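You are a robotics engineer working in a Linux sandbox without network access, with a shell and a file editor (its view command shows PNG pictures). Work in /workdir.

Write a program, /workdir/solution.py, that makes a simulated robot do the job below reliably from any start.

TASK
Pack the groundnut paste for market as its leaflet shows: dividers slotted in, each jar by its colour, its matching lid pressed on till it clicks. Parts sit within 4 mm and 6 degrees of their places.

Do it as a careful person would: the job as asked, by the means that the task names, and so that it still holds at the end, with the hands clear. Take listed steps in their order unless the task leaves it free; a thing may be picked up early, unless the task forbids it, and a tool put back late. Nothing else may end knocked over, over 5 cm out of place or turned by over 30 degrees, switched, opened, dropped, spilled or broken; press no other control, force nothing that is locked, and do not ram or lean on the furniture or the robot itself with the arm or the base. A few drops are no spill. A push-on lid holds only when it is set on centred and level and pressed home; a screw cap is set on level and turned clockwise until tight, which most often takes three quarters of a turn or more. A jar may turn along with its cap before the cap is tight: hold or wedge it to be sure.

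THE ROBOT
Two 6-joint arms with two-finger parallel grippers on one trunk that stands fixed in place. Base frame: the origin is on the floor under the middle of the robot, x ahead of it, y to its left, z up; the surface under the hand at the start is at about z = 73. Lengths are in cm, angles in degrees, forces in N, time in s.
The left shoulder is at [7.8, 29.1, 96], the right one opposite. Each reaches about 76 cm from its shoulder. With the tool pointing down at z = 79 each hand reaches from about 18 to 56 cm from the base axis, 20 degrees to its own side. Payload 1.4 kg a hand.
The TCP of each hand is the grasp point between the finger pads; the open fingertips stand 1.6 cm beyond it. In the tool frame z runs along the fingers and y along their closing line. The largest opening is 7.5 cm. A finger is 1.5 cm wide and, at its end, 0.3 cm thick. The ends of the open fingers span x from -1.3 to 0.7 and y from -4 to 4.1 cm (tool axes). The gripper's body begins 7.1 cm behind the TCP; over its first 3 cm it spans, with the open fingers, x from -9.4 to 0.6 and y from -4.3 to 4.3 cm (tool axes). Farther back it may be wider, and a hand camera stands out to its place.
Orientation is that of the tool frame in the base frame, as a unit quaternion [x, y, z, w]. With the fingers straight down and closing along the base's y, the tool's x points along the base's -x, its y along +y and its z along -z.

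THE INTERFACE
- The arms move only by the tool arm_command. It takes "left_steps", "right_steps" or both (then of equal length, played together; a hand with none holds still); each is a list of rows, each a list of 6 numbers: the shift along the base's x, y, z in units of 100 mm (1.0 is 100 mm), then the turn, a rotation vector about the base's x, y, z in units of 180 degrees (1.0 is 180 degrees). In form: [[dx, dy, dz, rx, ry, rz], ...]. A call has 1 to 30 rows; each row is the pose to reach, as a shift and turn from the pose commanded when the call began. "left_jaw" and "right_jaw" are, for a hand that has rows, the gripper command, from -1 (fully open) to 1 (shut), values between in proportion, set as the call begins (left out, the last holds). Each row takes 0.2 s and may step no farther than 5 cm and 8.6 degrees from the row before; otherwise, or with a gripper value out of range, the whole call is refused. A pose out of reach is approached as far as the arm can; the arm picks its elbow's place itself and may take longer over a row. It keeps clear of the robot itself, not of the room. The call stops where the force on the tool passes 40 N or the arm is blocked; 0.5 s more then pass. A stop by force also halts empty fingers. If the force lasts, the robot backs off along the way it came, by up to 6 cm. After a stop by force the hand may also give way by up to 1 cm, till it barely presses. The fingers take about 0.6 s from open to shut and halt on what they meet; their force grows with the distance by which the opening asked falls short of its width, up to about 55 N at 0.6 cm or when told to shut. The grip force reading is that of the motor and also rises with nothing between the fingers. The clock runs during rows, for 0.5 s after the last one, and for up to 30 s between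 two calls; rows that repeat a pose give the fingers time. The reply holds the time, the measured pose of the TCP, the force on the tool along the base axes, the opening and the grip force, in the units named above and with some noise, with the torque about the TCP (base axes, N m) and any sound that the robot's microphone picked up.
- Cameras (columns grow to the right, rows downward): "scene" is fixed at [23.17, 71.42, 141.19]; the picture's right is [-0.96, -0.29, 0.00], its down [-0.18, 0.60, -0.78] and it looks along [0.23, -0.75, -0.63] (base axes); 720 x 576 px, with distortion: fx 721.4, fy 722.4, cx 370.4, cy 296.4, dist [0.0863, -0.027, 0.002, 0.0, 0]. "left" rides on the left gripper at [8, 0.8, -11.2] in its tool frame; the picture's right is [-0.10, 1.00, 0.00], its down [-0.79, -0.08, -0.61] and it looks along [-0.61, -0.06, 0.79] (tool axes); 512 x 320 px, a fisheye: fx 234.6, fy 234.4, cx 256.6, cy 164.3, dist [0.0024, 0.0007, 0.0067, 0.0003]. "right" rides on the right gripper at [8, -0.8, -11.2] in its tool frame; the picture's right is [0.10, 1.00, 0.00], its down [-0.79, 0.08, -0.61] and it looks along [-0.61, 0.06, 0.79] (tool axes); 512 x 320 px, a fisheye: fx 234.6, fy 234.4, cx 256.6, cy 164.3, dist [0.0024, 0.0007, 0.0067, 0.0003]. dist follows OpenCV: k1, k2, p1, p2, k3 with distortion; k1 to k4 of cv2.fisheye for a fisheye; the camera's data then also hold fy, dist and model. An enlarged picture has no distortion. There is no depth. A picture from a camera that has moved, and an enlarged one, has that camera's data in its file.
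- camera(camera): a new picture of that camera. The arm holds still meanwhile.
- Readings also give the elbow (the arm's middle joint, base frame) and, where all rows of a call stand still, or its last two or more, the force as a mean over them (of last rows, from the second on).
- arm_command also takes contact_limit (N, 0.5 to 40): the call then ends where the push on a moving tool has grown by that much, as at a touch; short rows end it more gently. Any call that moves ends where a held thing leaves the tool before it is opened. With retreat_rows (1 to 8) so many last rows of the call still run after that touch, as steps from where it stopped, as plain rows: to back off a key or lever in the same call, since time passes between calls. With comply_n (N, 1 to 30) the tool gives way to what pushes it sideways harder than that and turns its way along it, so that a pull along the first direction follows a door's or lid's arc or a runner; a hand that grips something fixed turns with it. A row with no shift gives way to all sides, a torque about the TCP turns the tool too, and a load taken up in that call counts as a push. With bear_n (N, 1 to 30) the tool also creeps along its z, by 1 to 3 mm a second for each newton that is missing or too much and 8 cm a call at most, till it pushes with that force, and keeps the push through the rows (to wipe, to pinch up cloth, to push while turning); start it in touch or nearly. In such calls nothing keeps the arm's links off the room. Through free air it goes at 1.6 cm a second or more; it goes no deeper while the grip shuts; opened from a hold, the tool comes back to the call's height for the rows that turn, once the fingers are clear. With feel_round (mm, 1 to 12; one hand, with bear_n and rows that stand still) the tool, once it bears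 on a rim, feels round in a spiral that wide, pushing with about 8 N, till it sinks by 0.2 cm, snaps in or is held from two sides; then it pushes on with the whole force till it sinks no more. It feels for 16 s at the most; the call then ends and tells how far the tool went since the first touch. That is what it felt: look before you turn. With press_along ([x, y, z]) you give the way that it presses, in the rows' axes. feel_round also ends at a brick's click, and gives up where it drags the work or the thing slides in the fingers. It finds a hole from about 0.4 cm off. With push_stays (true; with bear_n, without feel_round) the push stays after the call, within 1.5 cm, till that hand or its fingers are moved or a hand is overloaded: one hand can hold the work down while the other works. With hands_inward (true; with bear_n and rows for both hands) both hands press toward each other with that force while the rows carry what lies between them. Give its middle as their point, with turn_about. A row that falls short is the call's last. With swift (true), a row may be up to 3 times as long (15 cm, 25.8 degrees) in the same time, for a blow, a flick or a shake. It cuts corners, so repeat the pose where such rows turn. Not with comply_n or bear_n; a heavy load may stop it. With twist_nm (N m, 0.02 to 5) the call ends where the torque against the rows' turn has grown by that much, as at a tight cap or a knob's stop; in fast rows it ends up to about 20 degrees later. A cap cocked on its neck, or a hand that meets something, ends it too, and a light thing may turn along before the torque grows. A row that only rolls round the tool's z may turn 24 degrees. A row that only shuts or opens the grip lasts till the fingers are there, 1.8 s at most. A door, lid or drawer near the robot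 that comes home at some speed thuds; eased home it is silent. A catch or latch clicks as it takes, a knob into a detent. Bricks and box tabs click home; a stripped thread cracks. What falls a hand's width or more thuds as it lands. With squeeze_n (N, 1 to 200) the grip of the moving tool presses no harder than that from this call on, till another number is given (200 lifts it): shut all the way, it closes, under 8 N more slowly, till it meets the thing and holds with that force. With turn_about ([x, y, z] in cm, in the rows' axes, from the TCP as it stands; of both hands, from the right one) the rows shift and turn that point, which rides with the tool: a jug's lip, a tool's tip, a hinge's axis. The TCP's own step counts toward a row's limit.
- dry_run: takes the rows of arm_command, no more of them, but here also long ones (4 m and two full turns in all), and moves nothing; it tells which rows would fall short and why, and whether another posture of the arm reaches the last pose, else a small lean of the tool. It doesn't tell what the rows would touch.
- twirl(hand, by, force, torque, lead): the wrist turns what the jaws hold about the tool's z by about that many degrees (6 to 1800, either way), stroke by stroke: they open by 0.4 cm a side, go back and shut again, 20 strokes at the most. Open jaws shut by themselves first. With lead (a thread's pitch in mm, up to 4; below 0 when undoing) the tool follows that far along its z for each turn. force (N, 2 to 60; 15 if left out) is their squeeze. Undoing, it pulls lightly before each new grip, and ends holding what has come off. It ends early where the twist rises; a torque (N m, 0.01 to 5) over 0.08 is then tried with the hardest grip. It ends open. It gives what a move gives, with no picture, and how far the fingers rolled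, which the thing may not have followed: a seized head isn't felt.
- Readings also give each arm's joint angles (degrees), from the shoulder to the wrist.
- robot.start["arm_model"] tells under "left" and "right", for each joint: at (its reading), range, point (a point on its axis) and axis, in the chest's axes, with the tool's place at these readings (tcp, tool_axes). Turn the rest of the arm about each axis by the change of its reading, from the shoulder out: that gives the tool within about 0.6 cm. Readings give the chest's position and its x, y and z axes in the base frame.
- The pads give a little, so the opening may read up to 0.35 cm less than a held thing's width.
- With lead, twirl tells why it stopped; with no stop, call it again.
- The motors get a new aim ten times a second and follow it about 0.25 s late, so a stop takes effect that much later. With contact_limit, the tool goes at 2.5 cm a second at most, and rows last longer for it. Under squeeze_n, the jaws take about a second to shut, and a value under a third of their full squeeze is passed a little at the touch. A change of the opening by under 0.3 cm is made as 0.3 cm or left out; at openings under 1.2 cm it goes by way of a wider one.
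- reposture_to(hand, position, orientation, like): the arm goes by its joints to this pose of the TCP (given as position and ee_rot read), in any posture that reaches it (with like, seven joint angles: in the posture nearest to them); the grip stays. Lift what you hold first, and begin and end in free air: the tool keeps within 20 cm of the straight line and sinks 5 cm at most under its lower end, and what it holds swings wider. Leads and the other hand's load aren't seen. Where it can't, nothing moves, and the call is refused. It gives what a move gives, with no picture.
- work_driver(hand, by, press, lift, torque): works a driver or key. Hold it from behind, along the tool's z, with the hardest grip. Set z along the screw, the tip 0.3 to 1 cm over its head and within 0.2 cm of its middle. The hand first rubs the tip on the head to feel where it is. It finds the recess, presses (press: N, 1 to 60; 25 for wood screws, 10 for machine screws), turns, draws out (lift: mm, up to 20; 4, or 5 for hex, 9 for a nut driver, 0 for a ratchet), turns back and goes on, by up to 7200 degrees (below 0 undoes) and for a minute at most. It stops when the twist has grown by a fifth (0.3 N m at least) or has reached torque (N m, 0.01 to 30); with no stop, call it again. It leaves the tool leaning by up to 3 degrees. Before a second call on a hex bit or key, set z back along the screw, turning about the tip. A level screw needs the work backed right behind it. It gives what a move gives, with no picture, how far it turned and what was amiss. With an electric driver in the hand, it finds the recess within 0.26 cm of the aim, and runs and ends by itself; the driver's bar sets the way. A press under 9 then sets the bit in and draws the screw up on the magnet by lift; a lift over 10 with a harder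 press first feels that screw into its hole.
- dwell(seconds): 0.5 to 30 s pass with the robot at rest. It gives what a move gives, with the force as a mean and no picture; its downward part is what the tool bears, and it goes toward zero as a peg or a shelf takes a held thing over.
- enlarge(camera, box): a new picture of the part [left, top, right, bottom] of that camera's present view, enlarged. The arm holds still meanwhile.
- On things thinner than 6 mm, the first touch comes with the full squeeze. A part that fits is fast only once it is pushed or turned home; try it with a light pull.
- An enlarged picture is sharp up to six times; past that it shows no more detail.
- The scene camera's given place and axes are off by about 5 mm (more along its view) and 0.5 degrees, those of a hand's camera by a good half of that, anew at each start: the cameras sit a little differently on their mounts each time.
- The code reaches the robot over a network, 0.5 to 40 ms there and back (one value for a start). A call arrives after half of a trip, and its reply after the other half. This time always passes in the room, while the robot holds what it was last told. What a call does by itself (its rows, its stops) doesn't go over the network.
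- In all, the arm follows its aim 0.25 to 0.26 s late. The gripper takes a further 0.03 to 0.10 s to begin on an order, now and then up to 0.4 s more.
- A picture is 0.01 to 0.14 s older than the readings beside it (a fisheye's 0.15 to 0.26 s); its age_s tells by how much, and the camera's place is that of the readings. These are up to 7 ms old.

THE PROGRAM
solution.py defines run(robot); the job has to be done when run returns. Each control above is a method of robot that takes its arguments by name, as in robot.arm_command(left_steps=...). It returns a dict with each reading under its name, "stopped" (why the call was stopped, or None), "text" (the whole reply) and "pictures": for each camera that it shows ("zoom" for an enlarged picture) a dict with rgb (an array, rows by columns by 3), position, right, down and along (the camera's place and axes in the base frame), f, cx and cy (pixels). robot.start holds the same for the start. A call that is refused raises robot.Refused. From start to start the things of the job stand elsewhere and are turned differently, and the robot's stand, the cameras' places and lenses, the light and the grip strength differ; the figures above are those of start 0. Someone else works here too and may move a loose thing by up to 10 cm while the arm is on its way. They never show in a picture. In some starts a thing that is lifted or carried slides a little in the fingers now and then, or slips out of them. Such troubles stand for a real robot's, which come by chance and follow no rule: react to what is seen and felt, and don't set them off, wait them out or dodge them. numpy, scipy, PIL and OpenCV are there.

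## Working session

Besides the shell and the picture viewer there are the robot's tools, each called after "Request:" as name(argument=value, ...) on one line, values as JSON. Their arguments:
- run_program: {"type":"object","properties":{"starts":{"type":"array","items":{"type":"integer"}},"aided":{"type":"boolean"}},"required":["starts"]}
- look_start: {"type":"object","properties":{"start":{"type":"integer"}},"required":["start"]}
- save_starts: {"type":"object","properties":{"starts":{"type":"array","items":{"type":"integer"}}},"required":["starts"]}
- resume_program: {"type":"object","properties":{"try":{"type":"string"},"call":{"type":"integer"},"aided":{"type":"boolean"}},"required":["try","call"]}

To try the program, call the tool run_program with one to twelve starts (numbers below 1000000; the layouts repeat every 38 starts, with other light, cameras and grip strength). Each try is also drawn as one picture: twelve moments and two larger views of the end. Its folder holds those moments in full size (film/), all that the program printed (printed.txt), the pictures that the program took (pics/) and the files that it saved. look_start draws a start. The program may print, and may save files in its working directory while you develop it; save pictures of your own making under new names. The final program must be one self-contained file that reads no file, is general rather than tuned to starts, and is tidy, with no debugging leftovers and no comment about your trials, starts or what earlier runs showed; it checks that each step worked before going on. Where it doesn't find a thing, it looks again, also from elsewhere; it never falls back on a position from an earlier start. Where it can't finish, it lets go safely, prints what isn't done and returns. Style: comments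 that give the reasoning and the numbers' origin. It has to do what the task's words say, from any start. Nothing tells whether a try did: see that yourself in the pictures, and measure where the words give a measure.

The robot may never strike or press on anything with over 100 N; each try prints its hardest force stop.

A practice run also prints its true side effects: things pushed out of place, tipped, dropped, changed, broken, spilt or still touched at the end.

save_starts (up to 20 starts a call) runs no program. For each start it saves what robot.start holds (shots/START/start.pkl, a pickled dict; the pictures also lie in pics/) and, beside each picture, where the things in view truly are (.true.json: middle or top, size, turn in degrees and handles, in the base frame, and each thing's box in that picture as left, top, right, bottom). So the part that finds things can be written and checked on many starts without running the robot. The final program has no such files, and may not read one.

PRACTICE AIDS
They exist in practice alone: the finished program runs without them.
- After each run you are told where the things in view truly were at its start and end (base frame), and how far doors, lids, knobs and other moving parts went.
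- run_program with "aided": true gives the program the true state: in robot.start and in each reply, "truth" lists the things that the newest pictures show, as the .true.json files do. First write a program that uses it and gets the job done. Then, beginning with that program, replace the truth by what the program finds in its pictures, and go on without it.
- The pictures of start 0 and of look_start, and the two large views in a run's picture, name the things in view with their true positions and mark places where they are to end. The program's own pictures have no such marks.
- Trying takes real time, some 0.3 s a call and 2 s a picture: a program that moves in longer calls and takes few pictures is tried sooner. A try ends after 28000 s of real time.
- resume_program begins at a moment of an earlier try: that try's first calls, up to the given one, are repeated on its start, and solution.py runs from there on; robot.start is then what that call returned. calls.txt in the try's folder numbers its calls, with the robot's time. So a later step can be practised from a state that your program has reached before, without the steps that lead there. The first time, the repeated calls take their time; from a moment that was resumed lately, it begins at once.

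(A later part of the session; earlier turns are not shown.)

```bash
cd /workdir/dev; awk '/PLAN red jar/{n++} n>=2' /workdir/runs/062_start328/log.txt | cut -c1-190 | head -150
```

```text
PLAN red jar [42.22 -2.42] [-6.6  3.3] right 32 0.0 37 3.1 call 315
    [105] red jar score 0.69 n 156 z 0.8 [ 0.08  0.19  0.    0.13  0.6  -0.03]
    [106] red lid score 0.92 n 56 z 0.9 [-0.02 -0.15  0.   -0.35  0.54 -0.01]
    [107] red jar score 0.69 n 158 z 0.3 [ 0.02 -0.07  0.    0.05 -0.    0.03]
    [108] red jar score 0.73 n 164 z 0.5 [-0.02 -0.05  0.    0.08 -0.01 -0.06]
  take miss [ 0.15 -0.09 -0.01]
  grip 5.29
    [109] held red jar score 0.77 n 144 z 0.5 [ 0.    0.04  0.    0.03  0.02 -0.02]
    [110] crate0 score 0.81 n 585 z 2.5 [-0.25  0.03 -0.37  0.09 -0.55 -0.1 ]
    [111] held red jar score 0.67 n 109 z 0.2 [ 0.    0.04  0.    0.01  0.01 -0.01]
     misfit [ 0.49 -1.08  9.71  0.49 -1.08  9.71] 0.6 TRUE [ 0.49 -1.01  9.6 ] tilt 1 dz -0.0 EST [ 0.5  -1.05  9.71] 334
    [112] crate0 score 0.80 n 579 z 0.5 [-0.03 -0.14  0.01 -0.06 -0.03 -0.01]
    [113] held red jar score 0.66 n 99 z 0.4 [ 0.   -0.23  0.    0.   -0.01 -0.02]
     misfit [-0.34 -0.15  6.99 -0.34 -0.15  6.99] 0.3 TRUE [-0.31 -0.12  6.9 ] tilt 0 dz 0.0 EST [-0.33 -0.15  6.99] 337
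    [114] crate0 score 0.79 n 543 z 1.9 [ 0.01  0.08 -0.78 -0.03 -0.14  0.01]
    [115] held red jar score 0.64 n 102 z 0.1 [ 0.    0.06  0.   -0.    0.01 -0.01]
     misfit [0.23 0.18 3.8  0.23 0.18 3.8 ] 0.9 TRUE [0.17 0.05 3.7 ] tilt 1 dz 0.2 EST [0.2  0.14 3.8 ] 340
    [116] crate0 score 0.80 n 532 z 3.1 [ 0.15  0.05 -1.83 -0.19 -0.27 -0.01]
     misfit [-0.02 -0.24  2.83 -0.02 -0.24  2.83] 0.6 TRUE [ 0.09 -0.34  2.7 ] tilt 1 dz 0.0 EST [-0.02 -0.27  2.83] 343
    [117] crate0 score 0.76 n 475 z 1.4 [ 0.13 -0.16 -0.84 -0.1  -0.06 -0.03]
     misfit [-0.03 -0.17  0.14 -0.03 -0.17  0.14] 0.1 TRUE [-0.04 -0.18  0.  ] tilt 0 dz 0.1 EST [-0.03 -0.17  0.14] 346
    [118] crate0 score 0.77 n 568 z 1.1 [-0.11 -0.12 -0.06 -0.2   0.   -0.03]
    [119] red jar score 0.54 n 100 z 0.8 [-0.19  0.35  0.   -0.03 -0.01 -0.02]
  DONE red jar [-0.   -0.14  0.12 -0.   -0.14  0.12] 752.2
PLAN red jar [66.62 33.59] [0.  3.3] left 37 0.0 3 5.5 call 350
    [120] red jar score 0.60 n 158 z 2.8 [ 0.13 -0.23  0.    4.42 -4.04  0.1 ]
    [121] yellow jar score 0.55 n 138 z 1.0 [ 0.1  -0.18  0.    0.62 -0.19  0.12]
PRINT Trouble: the red jar needs another hold.
TROUBLE the red jar needs another hold [('<genexpr>', 2782), ('advance', 2744), ('take', 1814), ('grip', 1776)] call 355
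PLAN red jar [71.04 29.55] [0.  3.3] left 45 0.0 20 7.8 call 357
    [122] red jar score 0.51 n 112 z 0.9 [ 0.23 -0.22  0.    0.01  0.28  0.1 ]
    [123] yellow jar score 0.49 n 79 z 1.0 [0.17 0.33 0.   0.05 0.23 0.05]
    [124] red jar score 0.52 n 104 z 0.5 [ 0.03 -0.08  0.    0.02  0.1   0.06]
    [125] red jar score 0.66 n 90 z 0.4 [-0.06 -0.03  0.    0.02 -0.06  0.05]
  take miss [ 0.22 -0.12  0.42]
    [126] red jar score 0.63 n 83 z 0.4 [-0.03 -0.07  0.    0.   -0.07 -0.01]
  take miss [-0.06 -0.11 -0.1 ]
  grip 5.29
  SOUND/STOP [] stopped in row 9 (left hand): the held thing left the tool; the commanded pose is now the measured one 805.7 call 373
PRINT Trouble: the left arm was stopped: stopped in row 9 (left hand): the held thing left the tool; the commanded pose is now the measured one.
TROUBLE the left arm was stopped: stopped in row 9 (left hand): the held thing left the tool; the commanded pose is now the measured one [('take', 1818), ('ease', 992), ('_p', 2868), ('play'
    [127] crate1 score 0.68 n 457 z 4.1 [-0.69  0.22  5.52 -1.51 -2.74  0.36]
PRINT Trouble: the crate has moved by 3 cm and 6 degrees.
TROUBLE the crate has moved by 3 cm and 6 degrees [('deliver', 2683), ('stand_in', 2094), ('arrive', 1964), ('look', 1945)] call 378
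    [128] crate0 score 0.77 n 409 z 1.3 [-0.2  -0.03  0.44 -0.4  -0.61  0.08]
    [129] held red jar score 0.53 n 126 z 6.0 [  0.   -24.21   0.     1.28  -0.01   1.25]
     misfit [-1.12  1.15  7.96 -1.12  1.15  7.96] 23.3 TRUE [-0.3   0.36  7.6 ] tilt 23 dz 1.7 EST [-0.2   0.34  7.7 ] 383
    [130] crate0 score 0.75 n 526 z 1.5 [ 0.01 -0.27 -0.11 -0.16 -0.05  0.21]
    [131] held red jar score 0.53 n 119 z 1.3 [ 0.   -1.01  0.   -0.01  0.01  0.06]
     misfit [ 4.66 -0.18  3.69  4.66 -0.18  3.69] 2.2 TRUE [ 4.48 -0.28  3.7 ] tilt 2 dz 0.3 EST [ 4.55 -0.21  3.69] 386
    [132] crate0 score 0.78 n 552 z 0.7 [ 0.07 -0.08  0.07 -0.    0.1   0.07]
    [133] held red jar score 0.52 n 125 z 0.5 [ 0.   -0.18  0.    0.01  0.03  0.  ]
     misfit [ 2.8  -0.    5.01  2.8  -0.    5.01] 1.7 TRUE [ 2.87 -0.04  5.  ] tilt 2 dz 0.3 EST [ 2.89 -0.02  5.01] 389
    [134] crate0 score 0.77 n 538 z 0.4 [ 0.1  -0.01  0.02 -0.04  0.05  0.02]
    [135] held red jar score 0.54 n 128 z 0.1 [ 0.   -0.04  0.    0.   -0.   -0.  ]
     misfit [ 2.63 -0.28  4.97  2.63 -0.28  4.97] 1.9 TRUE [ 2.73 -0.37  4.9 ] tilt 2 dz 0.3 EST [ 2.73 -0.28  4.97] 393
    [136] crate0 score 0.76 n 530 z 0.7 [ 0.04 -0.13 -0.05 -0.03 -0.06  0.1 ]
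    [137] held red jar score 0.51 n 126 z 0.6 [ 0.   -0.54  0.   -0.   -0.01  0.01]
     misfit [ 3.45 -0.14  3.66  3.45 -0.14  3.66] 0.5 TRUE [ 3.48 -0.23  3.6 ] tilt 1 dz 0.1 EST [ 3.46 -0.17  3.66] 396
    [138] crate0 score 0.76 n 542 z 0.7 [ 0.04 -0.13 -0.07 -0.07 -0.05  0.07]
    [139] held red jar score 0.53 n 125 z 0.6 [ 0.   -0.34  0.   -0.   -0.01 -0.03]
     misfit [ 3.56 -0.32  3.62  3.56 -0.32  3.62] 0.2 TRUE [ 3.59 -0.4   3.6 ] tilt 0 dz -0.0 EST [ 3.57 -0.33  3.62] 400
    [140] crate0 score 0.76 n 524 z 0.7 [-0.14 -0.17  0.08 -0.03  0.04 -0.06]
     misfit [2.19 0.12 3.67 2.19 0.12 3.67] 2.3 TRUE [ 2.37 -0.01  3.6 ] tilt 3 dz 0.3 EST [2.32 0.1  3.66] 403
    [141] crate0 score 0.79 n 547 z 0.7 [-0.13 -0.09  0.11  0.02  0.09 -0.04]
    [142] held red jar score 0.55 n 125 z 0.4 [ 0.   -0.13  0.    0.02  0.01 -0.03]
     misfit [ 2.92 -0.18  5.11  2.92 -0.18  5.11] 1.8 TRUE [ 3.03 -0.29  5.1 ] tilt 2 dz 0.3 EST [ 3.02 -0.18  5.11] 407
    [143] crate0 score 0.75 n 538 z 0.5 [ 0.08 -0.03 -0.13 -0.02 -0.06  0.05]
    [144] held red jar score 0.50 n 120 z 0.6 [ 0.   -0.55  0.    0.    0.   -0.02]
     misfit [ 3.94 -0.27  3.59  3.94 -0.27  3.59] 0.6 TRUE [ 3.95 -0.39  3.6 ] tilt 1 dz 0.1 EST [ 3.96 -0.29  3.59] 410
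    [145] crate0 score 0.76 n 543 z 0.8 [ 0.12 -0.11 -0.13 -0.06 -0.1   0.04]
    [146] held red jar score 0.53 n 124 z 0.4 [ 0.   -0.16  0.    0.   -0.01 -0.03]
     misfit [ 3.93 -0.31  3.6   3.93 -0.31  3.6 ] 0.2 TRUE [ 3.95 -0.39  3.6 ] tilt 0 dz -0.0 EST [ 3.93 -0.32  3.6 ] 413
    [147] crate0 score 0.76 n 553 z 0.3 [ 0.07  0.01 -0.01  0.    0.06  0.  ]
    [148] held red jar score 0.53 n 120 z 0.7 [ 0.   -0.61  0.    0.    0.   -0.02]
     misfit [ 3.86 -0.21  3.59  3.86 -0.21  3.59] 0.6 TRUE [ 3.89 -0.31  3.6 ] tilt 1 dz 0.2 EST [ 3.89 -0.22  3.59] 416
    [149] crate0 score 0.77 n 534 z 0.7 [-0.09 -0.09 -0.   -0.07 -0.03 -0.09]
     misfit [ 2.75 -0.15  3.63  2.75 -0.15  3.63] 2.4 TRUE [ 2.9  -0.26  3.6 ] tilt 2 dz 0.3 EST [ 2.87 -0.17  3.63] 419
    [150] crate0 score 0.77 n 554 z 0.3 [ 0.1   0.02 -0.07  0.01 -0.02  0.02]
    [151] held red jar score 0.55 n 126 z 0.4 [ 0.    0.19  0.    0.01 -0.   -0.03]
     misfit [ 3.87 -0.07  3.6   3.87 -0.07  3.6 ] 0.5 TRUE [ 3.92 -0.17  3.6 ] tilt 1 dz 0.2 EST [ 3.9  -0.08  3.6 ] 423
    [152] crate0 score 0.74 n 530 z 0.5 [0.07 0.01 0.04 0.08 0.06 0.02]
    [153] held red jar score 0.52 n 121 z 0.2 [ 0.   -0.18  0.    0.01 -0.   -0.01]
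     misfit [ 4.21 -0.09  3.6   4.21 -0.09  3.6 ] 0.3 TRUE [ 4.23 -0.09  3.6 ] tilt 1 dz 0.1 EST [ 4.22 -0.09  3.6 ] 426
    [154] crate0 score 0.74 n 529 z 0.5 [0.1  0.03 0.06 0.04 0.06 0.02]
    [155] held red jar score 0.54 n 128 z 0.3 [ 0.   -0.24  0.    0.01  0.   -0.02]
     misfit [ 4.11 -0.11  3.6   4.11 -0.11  3.6 ] 0.5 TRUE [ 4.14 -0.14  3.6 ] tilt 1 dz 0.1 EST [ 4.14 -0.12  3.6 ] 429
    [156] crate0 score 0.75 n 538 z 0.3 [ 0.11  0.06  0.04 -0.    0.02 -0.01]
    [157] held red jar score 0.55 n 130 z 0.5 [ 0.   -0.42  0.   -0.   -0.01 -0.  ]
     misfit [ 4.3  -0.02  3.63  4.3  -0.02  3.63] 0.6 TRUE [ 4.31 -0.03  3.6 ] tilt 1 dz 0.1 EST [ 4.32 -0.03  3.63] 432
    [158] crate0 score 0.76 n 538 z 0.7 [ 0.09  0.01 -0.12 -0.09 -0.1  -0.07]
     misfit [ 3.08 -0.12  3.62  3.08 -0.12  3.62] 2.4 TRUE [ 3.2  -0.18  3.6 ] tilt 3 dz 0.4 EST [ 3.21 -0.13  3.62] 435
    [159] crate0 score 0.76 n 531 z 0.9 [-0.11 -0.11  0.19  0.09  0.13 -0.01]
    [160] held red jar score 0.54 n 127 z 0.3 [ 0.   -0.26  0.    0.01  0.   -0.01]
     misfit [4.39 0.03 3.61 4.39 0.03 3.61] 0.3 TRUE [ 4.45 -0.06  3.6 ] tilt 1 dz 0.2 EST [4.4  0.03 3.61] 438
    [161] crate0 score 0.75 n 547 z 0.4 [ 0.1  -0.01  0.02  0.04  0.02 -0.05]
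    [162] held red jar score 0.54 n 125 z 0.3 [ 0.   -0.2   0.    0.01  0.01 -0.02]
     misfit [ 3.92 -0.1   4.47  3.92 -0.1   4.47] 1.5 TRUE [ 4.   -0.12  4.5 ] tilt 2 dz 0.3 EST [ 4.   -0.12  4.47] 442
    [163] crate0 score 0.75 n 534 z 0.4 [ 0.08 -0.02 -0.05 -0.03 -0.05 -0.01]
    [164] held red jar score 0.53 n 121 z 0.4 [ 0.   -0.43  0.    0.01 -0.   -0.  ]
     misfit [ 4.38 -0.18  3.83  4.38 -0.18  3.83] 1.0 TRUE [ 4.42 -0.2   3.8 ] tilt 1 dz 0.2 EST [ 4.43 -0.2   3.83] 445
    [165] crate0 score 0.74 n 531 z 0.3 [ 0.04 -0.06  0.01  0.02 -0.01  0.05]
    [166] held red jar score 0.54 n 123 z 0.5 [ 0.   -0.49  0.    0.   -0.   -0.01]
     misfit [ 4.47 -0.07  3.57  4.47 -0.07  3.57] 0.9 TRUE [ 4.5  -0.14  3.6 ] tilt 1 dz 0.2 EST [ 4.51 -0.1   3.57] 448
    [167] crate0 score 0.76 n 551 z 0.4 [ 0.14 -0.02 -0.05 -0.01  0.01 -0.03]
     misfit [ 3.71 -0.12  3.57  3.71 -0.12  3.57] 2.2 TRUE [ 3.84 -0.23  3.6 ] tilt 3 dz 0.4 EST [ 3.83 -0.13  3.57] 452
    [168] crate0 score 0.75 n 557 z 0.6 [ 0.12 -0.08 -0.06 -0.06 -0.06 -0.02]
    [169] held red jar score 0.54 n 129 z 0.7 [ 0.   -0.66  0.    0.01  0.01 -0.01]
     misfit [ 4.58 -0.37  3.89  4.58 -0.37  3.89] 1.2 TRUE [ 4.59 -0.45  3.9 ] tilt 2 dz 0.2 EST [ 4.64 -0.4   3.89] 455
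    [170] crate0 score 0.75 n 546 z 0.2 [ 0.04 -0.05 -0.   -0.   -0.02  0.02]
    [171] held red jar score 0.55 n 131 z 0.4 [ 0.   -0.42  0.    0.    0.   -0.01]
     misfit [ 5.08 -0.37  3.58  5.08 -0.37  3.58] 0.5 TRUE [ 5.09 -0.47  3.6 ] tilt 1 dz 0.1 EST [ 5.1  -0.38  3.58] 458
    [172] crate0 score 0.76 n 562 z 0.8 [-0.13 -0.16  0.12  0.02  0.1   0.02]
    [173] held red jar score 0.55 n 132 z 0.7 [ 0.   -0.72  0.   -0.   -0.   -0.01]
     misfit [ 5.03 -0.31  3.55  5.03 -0.31  3.55] 0.9 TRUE [ 5.03 -0.39  3.5 ] tilt 2 dz 0.3 EST [ 5.08 -0.34  3.55] 461
    [174] crate0 score 0.76 n 600 z 0.5 [ 0.15 -0.04 -0.02 -0.02  0.    0.03]
    [175] held red jar score 0.52 n 127 z 1.0 [ 0.   -0.92  0.    0.01  0.01 -0.02]
     misfit [ 5.24 -0.4   3.52  5.24 -0.4   3.52] 1.3 TRUE [ 5.23 -0.5   3.5 ] tilt 2 dz 0.3 EST [ 5.29 -0.44  3.52] 464
    [176] crate0 score 0.76 n 571 z 0.8 [ 0.14  0.05  0.05  0.04  0.06 -0.12]
     misfit [ 4.45 -0.45  3.52  4.45 -0.45  3.52] 2.2 TRUE [ 4.51 -0.5   3.5 ] tilt 4 dz 0.5 EST [ 4.57 -0.45  3.52] 467
    [177] crate0 score 0.76 n 596 z 0.5 [ 0.07  0.02 -0.08 -0.05 -0.06  0.01]
    [178] held red jar score 0.50 n 120 z 1.2 [ 0.   -1.23  0.    0.01 -0.01 -0.01]
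     misfit [ 5.14 -0.29  3.49  5.14 -0.29  3.49] 2.0 TRUE [ 5.17 -0.42  3.5 ] tilt 3 dz 0.4 EST [ 5.24 -0.33  3.48] 471
    [179] crate0 score 0.76 n 642 z 1.8 [ 0.13 -0.02  0.37  0.27 -0.11  0.01]
    [180] held red jar score 0.48 n 109 z 0.5 [ 0.   -0.4   0.    0.02 -0.01 -0.01]
     misfit [ 6.34 -0.16  3.01  6.34 -0.16  3.01] 0.5 TRUE [ 6.28 -0.27  3.  ] tilt 1 dz 0.2 EST [ 6.35 -0.18  3.01] 475
    [181] crate0 score 0.71 n 582 z 1.2 [ 0.04 -0.07  0.04  0.19 -0.11  0.08]
    [182] held red jar score 0.47 n 101 z 0.3 [ 0.   -0.19  0.    0.01 -0.01 -0.01]
     misfit [ 7.01 -0.23  2.04  7.01 -0.23  2.04] 0.9 TRUE [ 6.92 -0.32  2.1 ] tilt 1 dz 0.1 EST [ 6.96 -0.24  2.04] 479
    [183] crate0 score 0.74 n 618 z 0.8 [ 0.15 -0.    0.05  0.13 -0.02  0.01]
    [184] held red jar score 0.45 n 108 z 0.3 [0.   0.03 0.   0.02 0.01 0.01]
     misfit [ 6.62 -0.19  2.76  6.62 -0.19  2.76] 0.2 TRUE [ 6.64 -0.27  2.8 ] tilt 1 dz 0.1 EST [ 6.61 -0.2   2.76] 483
    [185] crate0 score 0.71 n 539 z 1.5 [ 0.05 -0.04  0.16  0.27 -0.23  0.04]
     misfit [ 6.97 -0.22  0.52  6.97 -0.22  0.52] 1.1 TRUE [ 6.86 -0.24  0.5 ] tilt 1 dz 0.1 EST [ 6.91 -0.21  0.52] 487
    [186] crate0 score 0.73 n 554 z 0.9 [ 0.18  0.03  0.1   0.17 -0.02 -0.08]
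     misfit [ 6.18 -0.18 -0.02  6.18 -0.18 -0.02] 0.5 TRUE [ 6.28 -0.27  0.  ] tilt 1 dz 0.1 EST [ 6.2  -0.2  -0.02] 490
    [187] crate0 score 0.74 n 690 z 0.8 [ 0.09 -0.01 -0.09 -0.05 -0.15 -0.  ]
    [188] red jar score 0.51 n 108 z 0.8 [ 0.36  0.03  0.    0.04  0.06 -0.  ]
  DONE red jar [ 6.19 -0.27 -0.03  6.19 -0.27 -0.03] 1086.3
PLAN red jar [54.66 19.77] [6.6 3.3] left 19 0.0 -12 1.2 call 494
    [189] red jar score 0.58 n 164 z 0.6 [ 0.12 -0.03  0.    0.11  0.07 -0.16]
    [190] yellow jar score 0.65 n 106 z 0.7 [ 0.09 -0.02  0.   -0.19 -0.04  0.2 ]
    [191] yellow jar score 0.38 n 6 z 0.2 [ 0.   -0.    0.   -0.13 -0.1   0.  ]
    [192] yellow jar score 0.08 n 15 z 2.4 [ 0.01  0.    0.   -2.67 -3.32 -0.3 ]
    [193] red jar score 0.55 n 146 z 0.4 [ 0.08 -0.04  0.   -0.02 -0.06 -0.05]
    [194] red jar score 0.58 n 143 z 0.2 [-0.05 -0.05  0.    0.01  0.   -0.01]
  take miss [0.3  0.03 0.11]
  grip 5.29
    [195] held red jar score 0.68 n 137 z 0.2 [ 0.    0.15  0.    0.01 -0.01 -0.01]
    [196] crate0 score 0.73 n 516 z 1.5 [-0.45  0.18  0.25  0.17 -0.03 -0.03]
```

```bash
cd /workdir/dev; cat src/60_plan.py
```

```text
# ---------------------------------------------------------------------------
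# Choosing grasps
# ---------------------------------------------------------------------------

# Per kind: the height of the fingertips over its foot, its width there, and the
# openings to take it and to let it go in the crate.
TIP, WIDTH, TAKE, LEAVE = ({kind: numbers[i] for kind, numbers in {
    "long": (1.6, BOARD, 3.6, 1.8),
    "short": (1.6, BOARD, 3.6, 1.8),
    "jar": (3.9, 2 * JAR_R, FULL_OPENING, 6.1),
    "inverted": (3.9, 2 * JAR_R, FULL_OPENING, FULL_OPENING),
    "fallen": (1.4, 2 * JAR_R, FULL_OPENING, FULL_OPENING),
    "lid": (0.45, 2 * LID_R, FULL_OPENING, 6.2),
    "capped": (LID_SEAT + 0.45, 2 * LID_R, 6.6, 6.2),
    "wall": (2.4, WALL + LINER, 3.0, 2.2),
}.items()} for i in range(4))
# Where along a divider it may be taken; a short one has the long one under its middle.
# For a fallen jar this is how far to one side: beside a wall, a finger may roll it into the middle.
# For a standing one it is how much higher: with the fingers on its neck, the camera may clear the crate.
ALONG = {"long": (0.0, -5.0, -7.0), "short": (-2.6,), "fallen": (0.0, -0.7, 0.7, -1.4, 1.4, -1.9, 1.9), "jar": (0.0, 1.2)}
# A lean adds reach, but lowers the camera behind the fingers toward the table. Leaning back keeps it off the slab.
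TILTS = (-22, -12, -3, 5, 12, 19, 26, 32, 37, 41, 45, 49, 53, 57, 61, 65)
# To turn a jar by a right angle, the hand has to lean far one way and then the other.
TURNING_TILTS = (-44, -36, -28, -20, -12, 20, 28, 36, 44, 52)
RELAY_COST = 1.4


@functools.cache
def hand_points(opening):
    """Balls that cover a hand, in tool axes: centres and radii. The first 72 are the fingers."""
    levels = np.array([(1.55, -0.4, 0.25), (0.6, -1.3, 0.45), (-0.35, -2.2, 0.6), (-1.3, -3.1, 0.8),
                       (-3.3, -5.6, 1.6), (-5.3, -8.0, 2.4)])
    balls = [(x, s * (opening / 2 + y), z, 0.1 if z > -2 else 0.4) for s in (-1, 1) for z, back, thick in levels
             for x in (0.65, (0.65 + back) / 2, back) for y in (0, thick)]
    half = max(3.7, opening / 2 + 2.0)
    balls += [(x, y, z, 0.6) for x in (0.9, -4.2, -9.4) for y in np.linspace(-half, half, 5) for z in (-6.4, -10)]
    balls += [(4, 0, -11.5, 1.2), (8.2, -0.8, -11.5, 2.0), (8.2, 0.8, -11.5, 2.0), (-4.4, 0, -15, 4.0)]
    return np.array(balls)[:, :3], np.array(balls)[:, 3]


def fingertip(R):
    """The lowest point of shut fingers whose axes are R, in those axes."""
    points = hand_points(0)[0][:72]
    heights = points @ R[2]
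    return points[heights < heights.min() + 0.01].mean(0)


def distance(points, things):
    """How far each point lies from the nearest of the things."""
    gaps = np.full(len(points), np.inf)
    for thing in things:
        local = apply(inv(thing.T), points)
        for solid in thing.hull:
            gaps = np.minimum(gaps, solid.distance(local))
    return gaps


def berth(points, radii):
    """The least gap between these balls and the robot's slab or its shoulders."""
    slab = (points[:, ::2] - (SLAB_X, SLAB_Z)).max(1)
    shoulders = norm(abs(points[:, :2]) - shoulder(1)[:2], axis=1) - SHOULDER_R
    return (np.minimum(slab, shoulders) - radii).min()


def room(points, radii, things):
    """The least gap between these balls and the things, the table or the robot."""
    return min((np.minimum(distance(points, things), points[:, 2] - TABLE) - radii).min(), berth(points, radii))


def trespass(bench, points, radii, y):
    """How far these balls stand out sideways beyond where the job's things are, and a thing at y.

    The neighbours' things, which the map lacks, stand as little as 4.5 cm beyond the outermost.
    """
    sides = np.r_[bench.zone[:, 1], y]
    return max(0, (points[:, 1] + radii).max() - sides.max() - 4, sides.min() - 4 - (points[:, 1] - radii).min())


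def blind(arm, tool, T):
    """Whether the slab hides a thing at T from the camera of a hand at this pose."""
    eye = (tool @ arm.mount)[:3, 3]
    return SLAB_MASK.hit(eye, unit(T[None, :3, 3] + UP - eye))[0][0] < np.inf


class Hold:
    """How a hand has a thing at one place. Its key is what a carry keeps; see `all_keys`."""

    def __init__(self, kind, key, heading):
        self.kind, self.key, self.heading, self.cost = kind, key, heading, np.inf
        self.arm, self.tilt, self.along = key[:3]

    def tool(self, T):
        """The tool's pose for the thing standing at T."""
        heading = self.heading
        if self.kind not in ROUND:
            heading += (yaw_of(T) - heading + 45) % 90 - 45
        # A lying jar is pinched on the hand's side of its middle, where the hand will be above it once it stands.
        if self.kind == "fallen":
            R, back = attitude(heading, self.tilt), 1.1 * np.sign(self.tilt) * abs(cos(heading - yaw_of(T)))
            return pose(apply(T, UP * (JAR_R - 0.3)) + turn(2, heading) @ (-back, self.along, 0) - R @ PINCH, R)
        # The pinch lies 0.8 cm beyond the TCP, and the fingertips' corner is their lowest point.
        spot = apply(T, UP * TIP[self.kind]) + UP * (1.55 * cos(self.tilt) + 0.65 * sin(abs(self.tilt)))
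        spot += self.along * (UP if self.kind == "jar" else toward(heading))
        return pose(spot - toward(heading) * 0.8 * sin(self.tilt), attitude(heading, self.tilt))


def all_keys(arms, kind):
    """The arm, its lean, the place along the thing and, on a fallen jar, the heading counted from its mouth."""
    keys = list(itertools.product(arms, TURNING_TILTS if kind in UPSET else TILTS, ALONG.get(kind, (0.0,))))
    if kind == "fallen":
        # It is short enough to be taken by its ends, too.
        return [(*key, facing) for key in keys for facing in range(0, 360, 180 if key[2] else 90)]
    # The neck is only worth it for a hand that lies flat.
    return [key for key in keys if not (kind == "jar" and key[2] and key[1] < 41)]


def best_holds(bench, thing, T, opening, keys=None):
    """For each key, the cheapest hold of the thing at T."""
    points, radii = hand_points(opening)
    # A thing may have been seen a few millimetres too low.
    T = raised(T, max(0, TABLE - T[2, 3]))
    others = [other for other in bench.things if other is not thing and norm(other.T[:2, 3] - T[:2, 3]) < 45]
    itself, best = Thing(thing.kind, T, thing.colour), {}
    for key in all_keys(bench.arms, thing.kind) if keys is None else keys:
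        arm, tilt, along, *facing = key
        outward = bearing(T[:3, 3] - shoulder(arm.side))
        headings = outward + np.arange(-90, 91, 10) if thing.kind in ROUND else yaw_of(T) + np.array(facing or (0, 180))
        ranked = []
        for heading in headings:
            hold = Hold(thing.kind, key, heading)
            tool = hold.tool(T)
            slack = min(arm.slack(tool), arm.slack(raised(tool, 7)))
            if slack > 0:
                # From a lean of 28 degrees on, the camera looks too flat to judge distance well; a lid's seat needs that most.
                flatness = max(0, tilt - 28) / (4 if T[2, 3] > TABLE + RIM else 10)
                strain = abs(tilt - 15) / 25 + flatness + abs(along) / (15 if thing.kind in LENGTH else 1.1)
                ranked.append((strain + abs(wrap(heading - outward)) / 120 + max(0, 15 - slack) / 6, hold, tool))
        for strain, hold, tool in sorted(ranked, key=lambda entry: entry[0]):
            if key in best and strain >= best[key].cost:
                break
            placed = apply(tool, points)
            free = min(room(placed[:72], radii[:72], others) + 0.3, room(placed[72:], radii[72:], others + [itself]))
            # The robot shuns its own body by its readings, which may be 2 cm off.
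            hold.cost = (strain + 3 * max(0, 0.6 - free) + max(0, 2 - berth(placed, radii))
                         + 0.6 * trespass(bench, placed, radii, T[1, 3])
                         + 1.5 * (blind(arm, tool, T) + bench.failed(tool, points)))
            if free > 0.1 and (key not in best or hold.cost < best[key].cost):
                best[key] = hold
    return best


def opening_for(thing):
    """Among the jars in the crate there is no room to open fully."""
    return TAKE["capped" if thing.carrier and thing.kind in ROUND else thing.kind]


def easiest(holds):
    return min(holds.values(), key=lambda hold: hold.cost)


def cheapest(takes, leaves):
    """The best carry between two places, as (cost, hold to take, hold to leave)."""
    pairs = [(takes[key].cost + leaves[key].cost, takes[key], leaves[key]) for key in takes if key in leaves]
    return min(pairs, key=lambda pair: pair[0], default=(np.inf, None, None))


def free_spots(bench, thing):
    """Places among the job's things with room to set a jar or lid down, the handiest for both arms first."""
    points, fence = GROUND[::4, ::4].reshape(-1, 3), ConvexHull(bench.zone).equations
    points = points[((points[:, :2] @ fence[:, :2].T + fence[:, 2]).max(1) < 0)
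                    & (distance(points + UP, [other for other in bench.things if other is not thing]) > JAR_R + 2.2)]
    while len(points):
        spot = points[norm(points[:, :2] - (42, 0), axis=1).argmin()]
        points = points[norm(points - spot, axis=1) > 5]
        yield flat(*spot)


def relay(bench, thing, takes, leaves=None):
    """The best spot on the table at which to change the hold: (cost, hold to take, hold to leave, spot).

    With no seat to go on to, the spot has to suit a time when the crate is full.
    """
    ways = [(np.inf, None, None, None)]
    with bench.only(bench.things + ([] if leaves else [Thing("load", bench.crate.T)])):
        for spot in itertools.islice(free_spots(bench, thing), 14):
            halfway = best_holds(bench, thing, spot, FULL_OPENING)
            cost, first, second = cheapest(takes, halfway)
            if first:
                # Setting down on the bare table needs little care.
                cost -= 0.7 * second.cost
                ways.append((cost + (cheapest(halfway, leaves)[0] if leaves else easiest(halfway).cost), first, second, spot))
            if sum(way[0] < np.inf for way in ways) == 4:
                break
    return min(ways, key=lambda way: way[0])


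def route(bench, thing, takes, leaves):
    """The best next carry toward a seat: (hold to take, hold to leave, spot on the table or None for the seat)."""
    cost, first, second = cheapest(takes, leaves)
    if thing.kind in ROUND and leaves and cost > easiest(takes).cost + easiest(leaves).cost + RELAY_COST + 0.5:
        detour, *way = relay(bench, thing, takes, leaves)
        if detour + RELAY_COST < cost:
            return way
    if not first:
        raise Trouble(f"no hold of the {thing} reaches its place")
    return first, second, None
```

```bash
cd /workdir/dev; grep -n "PLAN\|TROUBLE" /workdir/runs/062_start330/log.txt | cut -c1-130 | sed -n 5,32p; awk '/PLAN red lid/{n++} n>=2 && n<=4' /workdir/runs/062_start330/log.txt | cut -c1-170 | grep -v "crate0\|held red" | head -120
```

```text
113:PLAN short divider [41.1   4.08] [-3.3  0. ] left 32 -2.6 -98 3.4 call 205
145:PLAN drag [76.54 10.12] [-6.58  2.38] left 60 60 call 254
150:TROUBLE the left arm was stopped: stopped in row 4 (left hand): the arm was blocked (hand on something outside); the commanded
151:PLAN drag [77.45  9.28] [-7.38  6.51] left 64 52 call 270
156:TROUBLE the left arm was stopped: stopped in row 4 (left hand): the arm was blocked (hand on something outside); the commanded
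157:PLAN drag [77.31  9.69] [-6.48  2.3 ] left 68 60 call 287
166:TROUBLE the left arm was stopped: stopped in row 4 (left hand): the arm was blocked (hand on something outside); the commanded
167:PLAN drag [75.73  9.88] [-7.57  6.33] left 60 52 call 310
192:PLAN drag [75.68 -4.75] [-4.86 -8.51] right 60 48 call 355
196:TROUBLE the red lid is not where it was [('fetch_far_thing', 2534), ('drag', 2480), ('draw_along', 2454), ('sight', 1178)] cal
198:PLAN drag [74.4  -5.86] [-3.49 -5.98] right 56 52 call 382
202:TROUBLE the red lid is not where it was [('fetch_far_thing', 2534), ('drag', 2480), ('draw_along', 2454), ('sight', 1178)] cal
204:PLAN drag [72.19 -6.45] [-1.25 -6.8 ] right 56 52 call 409
223:PLAN red jar [72.83 26.16] [6.6 3.3] left 57 0.0 -33 11.1 call 445
252:PLAN red jar [41.98 32.09] [0.  3.3] left 37 0.0 83 5.2 call 490
280:PLAN red jar [62.72 19.78] [-6.6  3.3] left 32 0.0 -10 2.2 call 531
312:PLAN yellow jar [66.5  16.02] [ 6.6 -3.3] left 41 0.0 -3 4.8 call 577
341:PLAN yellow jar [42.78 22.31] [ 0.  -3.3] left 32 0.0 -12 2.2 call 617
371:PLAN yellow jar [59.12 27.8 ] [-6.6 -3.3] left 19 0.0 -2 0.7 call 660
406:PLAN red lid [ 56.58 -25.97] [6.6 3.3] right 45 0.0 -75 9.3 call 709
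455:PLAN red lid [ 51.11 -11.67] [0.  3.3] left 37 0.0 -43 5.9 call 771
610:TROUBLE the red lid does not go on its jar [('<genexpr>', 2782), ('advance', 2745), ('deliver', 2682), ('cap', 2157)] call 974
683:TROUBLE the red lid is not where it was [('advance', 2731), ('deliver', 2682), ('cap', 2163), ('sight', 1178)] call 1066
685:PLAN red lid [ 71.88 -11.68] [0.  3.3] right 49 0.0 26 13.1 call 1082
717:PLAN red lid [52.37 12.46] [-6.6  3.3] left 26 0.0 -41 2.8 call 1123
724:TROUBLE the fingers closed to 0.0 cm on the red lid [('<genexpr>', 2782), ('advance', 2744), ('take', 1814), ('grip', 1800)] c
726:PLAN red lid [52.43 12.27] [-6.6  3.3] left 26 0.0 -71 3.3 call 1150
733:TROUBLE the fingers closed to 0.0 cm on the red lid [('<genexpr>', 2782), ('advance', 2744), ('take', 1814), ('grip', 1800)] c
PLAN red lid [ 51.11 -11.67] [0.  3.3] left 37 0.0 -43 5.9 call 771
    [268] red lid score 0.81 n 52 z 0.8 [-0.09 -0.02  0.   -0.08 -0.57  0.16]
    [269] yellow lid score 0.75 n 34 z 1.6 [-0.01 -0.06  0.    0.14 -1.12  0.23]
    [270] red lid score 0.79 n 49 z 0.6 [-0.04 -0.    0.    0.12  0.1   0.06]
    [271] red lid score 0.70 n 47 z 0.9 [ 0.03 -0.03  0.    0.1   0.15  0.01]
  take miss [0.24 0.   0.3 ]
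  grip 5.33
    [275] red jar score 0.50 n 101 z 0.8 [0.   0.   0.   0.06 0.01 0.01]
     misfit [0.41 0.43 7.57 0.41 0.43 7.57] 2.4 TRUE [0.53 0.42 7.5 ] tilt 3 dz 0.3 EST [0.38 0.41 7.57] 790
    [278] red jar score 0.44 n 88 z 0.4 [0.   0.   0.   0.03 0.   0.  ]
     misfit [-0.08 -0.04  4.76 -0.08 -0.04  4.76] 6.9 TRUE [0.27 0.1  4.3 ] tilt 1 dz 0.0 EST [-0.15 -0.11  4.76] 793
     misfit [-0.8  -0.95  2.31 -0.8  -0.95  2.31] 1.0 TRUE [-0.87 -0.92  2.4 ] tilt 2 dz 0.3 EST [-0.79 -0.95  2.31] 796
     misfit [-0.76 -0.95  1.57 -0.76 -0.95  1.57] 0.8 TRUE [-0.74 -0.87  1.7 ] tilt 2 dz 0.2 EST [-0.75 -0.95  1.57] 799
     misfit [-0.31 -0.49  2.26 -0.31 -0.49  2.26] 1.6 TRUE [-0.34 -0.5   2.4 ] tilt 1 dz 0.1 EST [-0.33 -0.51  2.26] 803
     misfit [-1.23 -0.91  1.49 -1.23 -0.91  1.49] 3.5 TRUE [-7.81 -0.66  1.6 ] tilt 2 dz 0.2 EST [-1.26 -0.94  1.48] 806
     misfit [-1.33 -1.1   1.07 -1.33 -1.1   1.07] 3.6 TRUE [-7.94 -0.71  1.1 ] tilt 3 dz 0.3 EST [-1.37 -1.14  1.06] 810
     misfit [-1.49 -1.23  1.02 -1.49 -1.23  1.02] 7.9 TRUE [-8.12 -0.85  1.  ] tilt 6 dz 0.7 EST [-1.57 -1.3   1.01] 814
     misfit [-4.6  -4.73  2.4  -4.6  -4.73  2.4 ] 1.5 TRUE [-4.01 -3.87  2.4 ] tilt 1 dz 0.1 EST [-4.62 -4.74  2.39] 818
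     misfit [-5.2  -4.63  2.51 -5.2  -4.63  2.51] 0.7 TRUE [-11.69  -4.26   2.5 ] tilt 0 dz 0.0 EST [-5.2  -4.63  2.51] 821
     misfit [-4.93 -4.44  1.16 -4.93 -4.44  1.16] 0.3 TRUE [-11.48  -4.03   1.2 ] tilt 1 dz 0.1 EST [-4.93 -4.44  1.16] 825
     misfit [-4.72 -4.42  1.39 -4.72 -4.42  1.39] 0.3 TRUE [-11.25  -4.02   1.4 ] tilt 2 dz 0.1 EST [-4.72 -4.42  1.39] 829
     misfit [-4.66 -4.3   1.13 -4.66 -4.3   1.13] 0.2 TRUE [-4.11 -3.6   1.2 ] tilt 2 dz 0.2 EST [-4.66 -4.3   1.13] 834
     misfit [-4.6  -4.15  1.11 -4.6  -4.15  1.11] 0.3 TRUE [-4.24 -3.65  1.2 ] tilt 2 dz 0.2 EST [-4.6  -4.15  1.11] 839
     misfit [-3.66 -3.39  1.17 -3.66 -3.39  1.17] 1.3 TRUE [-3.63 -3.05  1.2 ] tilt 1 dz 0.1 EST [-3.67 -3.4   1.17] 843
     misfit [-2.78 -2.58  1.16 -2.78 -2.58  1.16] 3.1 TRUE [-3.02 -2.45  1.2 ] tilt 2 dz 0.2 EST [-2.81 -2.61  1.16] 847
     misfit [-4.83 -4.14  2.48 -4.83 -4.14  2.48] 1.2 TRUE [-4.47 -3.43  2.6 ] tilt 2 dz 0.2 EST [-4.82 -4.13  2.48] 851
     misfit [-4.63 -4.06  2.25 -4.63 -4.06  2.25] 0.2 TRUE [-4.34 -3.38  2.4 ] tilt 1 dz 0.2 EST [-4.63 -4.06  2.25] 854
     misfit [-4.06 -3.74  1.12 -4.06 -3.74  1.12] 1.3 TRUE [-10.6   -3.33   1.2 ] tilt 0 dz -0.0 EST [-4.07 -3.75  1.12] 859
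     misfit [-4.3  -4.05  1.14 -4.3  -4.05  1.14] 0.6 TRUE [-10.86  -3.65   1.3 ] tilt 1 dz 0.1 EST [-4.3  -4.05  1.14] 864
     misfit [-4.56 -4.19  1.1  -4.56 -4.19  1.1 ] 0.1 TRUE [-4.24 -3.65  1.2 ] tilt 1 dz 0.2 EST [-4.56 -4.19  1.1 ] 868
     misfit [-4.51 -4.12  1.11 -4.51 -4.12  1.11] 0.4 TRUE [-4.28 -3.74  1.2 ] tilt 1 dz 0.2 EST [-4.51 -4.12  1.11] 872
     misfit [-3.52 -3.42  1.13 -3.52 -3.42  1.13] 2.0 TRUE [-3.23 -2.91  1.2 ] tilt 0 dz -0.0 EST [-3.54 -3.44  1.13] 875
     misfit [-3.32 -3.03  1.1  -3.32 -3.03  1.1 ] 2.3 TRUE [-3.41 -2.82  1.2 ] tilt 1 dz 0.1 EST [-3.35 -3.06  1.1 ] 880
     misfit [-5.   -4.41  2.26 -5.   -4.41  2.26] 1.2 TRUE [-4.81 -3.93  2.4 ] tilt 2 dz 0.2 EST [-4.99 -4.4   2.26] 884
     misfit [-5.17 -4.47  1.42 -5.17 -4.47  1.42] 1.6 TRUE [-4.9  -3.89  1.5 ] tilt 3 dz 0.3 EST [-5.15 -4.46  1.42] 888
     misfit [-4.21 -4.    1.61 -4.21 -4.    1.61] 0.6 TRUE [-3.8  -3.41  1.7 ] tilt 1 dz 0.1 EST [-4.21 -4.01  1.61] 892
     misfit [-4.02 -3.78  1.3  -4.02 -3.78  1.3 ] 1.0 TRUE [-10.6   -3.33   1.4 ] tilt 1 dz 0.2 EST [-4.03 -3.79  1.3 ] 896
     misfit [-3.99 -3.63  1.24 -3.99 -3.63  1.24] 1.6 TRUE [-3.63 -3.05  1.3 ] tilt 1 dz 0.2 EST [-4.01 -3.65  1.24] 900
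     misfit [-4.34 -3.96  1.24 -4.34 -3.96  1.24] 0.5 TRUE [-10.95  -3.61   1.4 ] tilt 1 dz 0.1 EST [-4.34 -3.96  1.24] 903
     misfit [-3.17 -2.97  1.13 -3.17 -2.97  1.13] 3.7 TRUE [-9.82 -2.59  1.2 ] tilt 2 dz 0.3 EST [-3.21 -3.    1.13] 907
     misfit [-3.24 -3.13  1.09 -3.24 -3.13  1.09] 2.7 TRUE [-3.19 -2.82  1.2 ] tilt 1 dz 0.2 EST [-3.27 -3.15  1.09] 912
     misfit [-5.39 -4.81  2.07 -5.39 -4.81  2.07] 1.7 TRUE [-12.    -4.44   2.2 ] tilt 3 dz 0.3 EST [-5.37 -4.79  2.07] 916
     misfit [-5.03 -4.48  2.33 -5.03 -4.48  2.33] 0.5 TRUE [-11.65  -4.17   2.5 ] tilt 2 dz 0.2 EST [-5.02 -4.47  2.33] 919
     misfit [-4.33 -3.95  1.3  -4.33 -3.95  1.3 ] 1.2 TRUE [-10.95  -3.61   1.4 ] tilt 1 dz 0.1 EST [-4.34 -3.96  1.3 ] 923
     misfit [-4.39 -4.01  1.09 -4.39 -4.01  1.09] 0.6 TRUE [-3.89 -3.37  1.2 ] tilt 1 dz 0.2 EST [-4.4  -4.02  1.09] 926
     misfit [-3.86 -3.64  1.14 -3.86 -3.64  1.14] 2.6 TRUE [-3.41 -3.05  1.2 ] tilt 2 dz 0.2 EST [-3.88 -3.67  1.13] 929
     misfit [-4.75 -4.33  1.34 -4.75 -4.33  1.34] 0.4 TRUE [-11.39  -4.07   1.5 ] tilt 1 dz 0.1 EST [-4.76 -4.33  1.34] 932
     misfit [-3.95 -3.66  1.14 -3.95 -3.66  1.14] 1.5 TRUE [-10.56  -3.24   1.2 ] tilt 1 dz 0.1 EST [-3.97 -3.67  1.14] 935
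     misfit [-2.84 -2.83  1.09 -2.84 -2.83  1.09] 3.0 TRUE [-2.97 -2.59  1.2 ] tilt 1 dz 0.2 EST [-2.87 -2.86  1.09] 940
     misfit [-5.12 -4.56  2.42 -5.12 -4.56  2.42] 1.4 TRUE [-11.79  -4.21   2.6 ] tilt 3 dz 0.3 EST [-5.1  -4.55  2.42] 944
     misfit [-5.04 -4.43  2.43 -5.04 -4.43  2.43] 0.8 TRUE [-11.74  -4.12   2.6 ] tilt 2 dz 0.2 EST [-5.03 -4.42  2.43] 948
     misfit [-4.42 -3.9   1.51 -4.42 -3.9   1.51] 1.0 TRUE [-11.04  -3.57   1.7 ] tilt 1 dz 0.1 EST [-4.43 -3.9   1.51] 952
     misfit [-4.29 -3.92  1.08 -4.29 -3.92  1.08] 0.8 TRUE [-4.16 -3.47  1.2 ] tilt 1 dz -0.0 EST [-4.3  -3.93  1.08] 957
     misfit [-4.37 -4.01  1.07 -4.37 -4.01  1.07] 0.6 TRUE [-4.2  -3.56  1.2 ] tilt 1 dz 0.2 EST [-4.37 -4.02  1.07] 961
     misfit [-4.46 -4.05  1.1  -4.46 -4.05  1.1 ] 0.1 TRUE [-4.37 -3.7   1.2 ] tilt 2 dz 0.2 EST [-4.46 -4.06  1.1 ] 965
     misfit [-3.39 -3.18  1.07 -3.39 -3.18  1.07] 2.3 TRUE [-3.37 -2.73  1.2 ] tilt 1 dz -0.0 EST [-3.41 -3.21  1.07] 969
     misfit [-3.12 -3.    1.07 -3.12 -3.    1.07] 2.7 TRUE [-3.37 -2.73  1.2 ] tilt 1 dz 0.1 EST [-3.15 -3.03  1.07] 973
PRINT Trouble: the red lid does not go on its jar.
TROUBLE the red lid does not go on its jar [('<genexpr>', 2782), ('advance', 2745), ('deliver', 2682), ('cap', 2157)] call 974
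     misfit [-2.17 -1.71  2.92 -2.17 -1.71  2.92] 1.5 TRUE [-1.98 -1.4   3.  ] tilt 2 dz 0.2 EST [-2.15 -1.7   2.92] 979
     misfit [-1.86 -1.82  2.92 -1.86 -1.82  2.92] 1.1 TRUE [-1.7  -1.52  3.  ] tilt 2 dz 0.2 EST [-1.84 -1.82  2.92] 982
     misfit [-1.51 -1.64  1.23 -1.51 -1.64  1.23] 0.3 TRUE [-7.97 -1.25  1.3 ] tilt 1 dz 0.0 EST [-1.52 -1.64  1.23] 985
     misfit [-1.76 -1.83  1.75 -1.76 -1.83  1.75] 2.4 TRUE [-8.28 -1.43  1.8 ] tilt 1 dz 0.2 EST [-1.79 -1.84  1.75] 988
     misfit [-2.19 -2.3   1.44 -2.19 -2.3   1.44] 1.6 TRUE [-8.72 -1.89  1.5 ] tilt 1 dz 0.1 EST [-2.2  -2.31  1.44] 992
     misfit [-2.63 -2.71  1.11 -2.63 -2.71  1.11] 2.9 TRUE [-9.15 -2.35  1.2 ] tilt 2 dz 0.2 EST [-2.66 -2.73  1.11] 995
     misfit [-2.67 -2.53  1.   -2.67 -2.53  1.  ] 3.9 TRUE [-2.75 -2.36  1.1 ] tilt 4 dz 0.5 EST [-2.71 -2.57  0.99] 999
     misfit [-2.62 -2.52  0.96 -2.62 -2.52  0.96] 4.8 TRUE [-2.79 -2.67  1.  ] tilt 4 dz 0.6 EST [-2.67 -2.57  0.96] 1003
     misfit [-4.94 -5.15  2.65 -4.94 -5.15  2.65] 1.1 TRUE [-4.92 -5.1   2.8 ] tilt 2 dz 0.3 EST [-4.93 -5.14  2.65] 1007
     misfit [-4.65 -4.84  2.29 -4.65 -4.84  2.29] 0.0 TRUE [-4.57 -4.82  2.4 ] tilt 1 dz 0.2 EST [-4.65 -4.84  2.29] 1011
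     misfit [-3.96 -4.36  1.22 -3.96 -4.36  1.22] 0.6 TRUE [-3.77 -4.31  1.2 ] tilt 0 dz -0.0 EST [-3.96 -4.36  1.22] 1015
     misfit [-3.99 -4.07  1.55 -3.99 -4.07  1.55] 1.3 TRUE [-3.87 -4.04  1.6 ] tilt 1 dz 0.2 EST [-4.01 -4.08  1.55] 1019
     misfit [-4.42 -4.34  1.06 -4.42 -4.34  1.06] 0.5 TRUE [-4.35 -4.37  1.1 ] tilt 2 dz 0.2 EST [-4.43 -4.34  1.06] 1022
     misfit [-4.35 -4.31  1.1  -4.35 -4.31  1.1 ] 0.8 TRUE [-4.31 -4.28  1.2 ] tilt 2 dz 0.3 EST [-4.36 -4.32  1.1 ] 1026
     misfit [-3.53 -3.8   1.   -3.53 -3.8   1.  ] 2.7 TRUE [-3.52 -3.76  1.1 ] tilt 3 dz 0.4 EST [-3.56 -3.83  1.  ] 1030
     misfit [-3.67 -3.83  0.98 -3.67 -3.83  0.98] 3.0 TRUE [-3.74 -3.77  1.1 ] tilt 4 dz 0.5 EST [-3.7  -3.85  0.98] 1035
     misfit [-5.34 -5.44  2.68 -5.34 -5.44  2.68] 1.1 TRUE [-5.36 -5.34  2.8 ] tilt 3 dz 0.4 EST [-5.32 -5.43  2.68] 1039
     misfit [-4.7  -5.02  2.55 -4.7  -5.02  2.55] 0.4 TRUE [-4.74 -4.96  2.7 ] tilt 2 dz 0.3 EST [-4.71 -5.03  2.55] 1042
     misfit [-4.44 -4.4   0.83 -4.44 -4.4   0.83] 3.6 TRUE [-4.49 -4.42  0.9 ] tilt 3 dz 0.4 EST [-4.48 -4.43  0.83] 1046
     misfit [-5.65 -6.07 -0.02 -5.65 -6.07 -0.02] 0.4 TRUE [-5.65 -5.97 -0.  ] tilt 5 dz 0.7 EST [-5.66 -6.07 -0.02] 1050
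     misfit [-5.79 -6.07  0.08 -5.79 -6.07  0.08] 0.2 TRUE [-5.79 -6.02 -0.  ] tilt 5 dz 0.6 EST [-5.8  -6.07  0.08] 1055
     misfit [-6.01 -6.3  -0.02 -6.01 -6.3  -0.02] 0.3 TRUE [-6.   -6.25 -0.1 ] tilt 5 dz 0.6 EST [-6.01 -6.3  -0.02] 1059
     misfit [-5.79 -5.8  -1.08 -5.79 -5.8  -1.08] 7.7 TRUE [-5.88 -5.75 -1.  ] tilt 8 dz 0.9 EST [-5.89 -5.85 -1.09] 1062
    [418] red lid score 0.14 n 11 z 3.3 [ 0.21  0.49  0.   -1.17 -1.56  0.07]
PRINT Trouble: the red lid is not where it was.
TROUBLE the red lid is not where it was [('advance', 2731), ('deliver', 2682), ('cap', 2163), ('sight', 1178)] call 1066
  places crate 0.8c4(59,2)
PLAN red lid [ 71.88 -11.68] [0.  3.3] right 49 0.0 26 13.1 call 1082
    [419] red lid score 0.83 n 49 z 0.9 [-0.11 -0.    0.   -0.02 -0.38 -0.25]
    [420] yellow lid score 0.79 n 34 z 1.0 [ 0.04 -0.08  0.    0.21  0.06 -0.29]
    [421] yellow lid score 0.72 n 24 z 2.5 [-0.11  0.04  0.    0.71 -1.89 -0.02]
    [422] red lid score 0.69 n 44 z 1.1 [-0.12  0.25  0.    0.1  -0.22  0.08]
    [423] red lid score 0.71 n 46 z 1.0 [-0.15  0.21  0.   -0.1  -0.11  0.03]
  take miss [ 0.07 -0.05  0.19]
  grip 5.36
    [427] red jar score 0.44 n 77 z 1.4 [ 0.    0.    0.   -0.49  0.01  0.02]
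     misfit [0.15 0.11 3.59 0.15 0.11 3.59] 2.4 TRUE [0.13 0.27 3.6 ] tilt 2 dz 0.3 EST [0.14 0.14 3.59] 1101
    [430] red jar score 0.44 n 79 z 0.2 [ 0.    0.    0.   -0.01 -0.01  0.  ]
     misfit [ 0.34 -0.19  4.02  0.34 -0.19  4.02] 0.5 TRUE [ 0.31 -0.04  4.  ] tilt 0 dz 0.0 EST [ 0.34 -0.19  4.02] 1104
     misfit [-0.08  0.07  2.36 -0.08  0.07  2.36] 0.2 TRUE [-0.05  0.13  2.4 ] tilt 0 dz -0.0 EST [-0.08  0.07  2.36] 1107
     misfit [ 0.   -0.08  0.36  0.   -0.08  0.36] 0.1 TRUE [-0.   0.   0.4] tilt 1 dz 0.1 EST [ 0.   -0.08  0.36] 1110
    [436] red lid score 0.66 n 54 z 1.7 [ 0.41 -1.04  0.   -0.13 -0.   -0.27]
  lid [-0.05 -0.18  0.09] 0.9892128185972265
  press 20 [-5.0, -4.5, -0.2] [-0.11 -0.02  0.15]
  SOUND/STOP ['heard: snap'] None 2344.7 call 1118
  SOUND/STOP [] stopped in row 16 (right hand): the arm was blocked (hand on something outside); the commanded pose is now the measured one 2348.3 call 1119
  press 27 [-11.4, -7.2, 1.8] [-0.93 -0.36 -0.12]
  DONE red lid 2353.8
PLAN red lid [52.37 12.46] [-6.6  3.3] left 26 0.0 -41 2.8 call 1123
  take miss [ 0.04 -0.04  0.03]
  grip 0.0
PRINT Trouble: the fingers closed to 0.0 cm on the red lid.
TROUBLE the fingers closed to 0.0 cm on the red lid [('<genexpr>', 2782), ('advance', 2744), ('take', 1814), ('grip', 1800)] call 1135
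  places crate 1.1c3(59,2)
```

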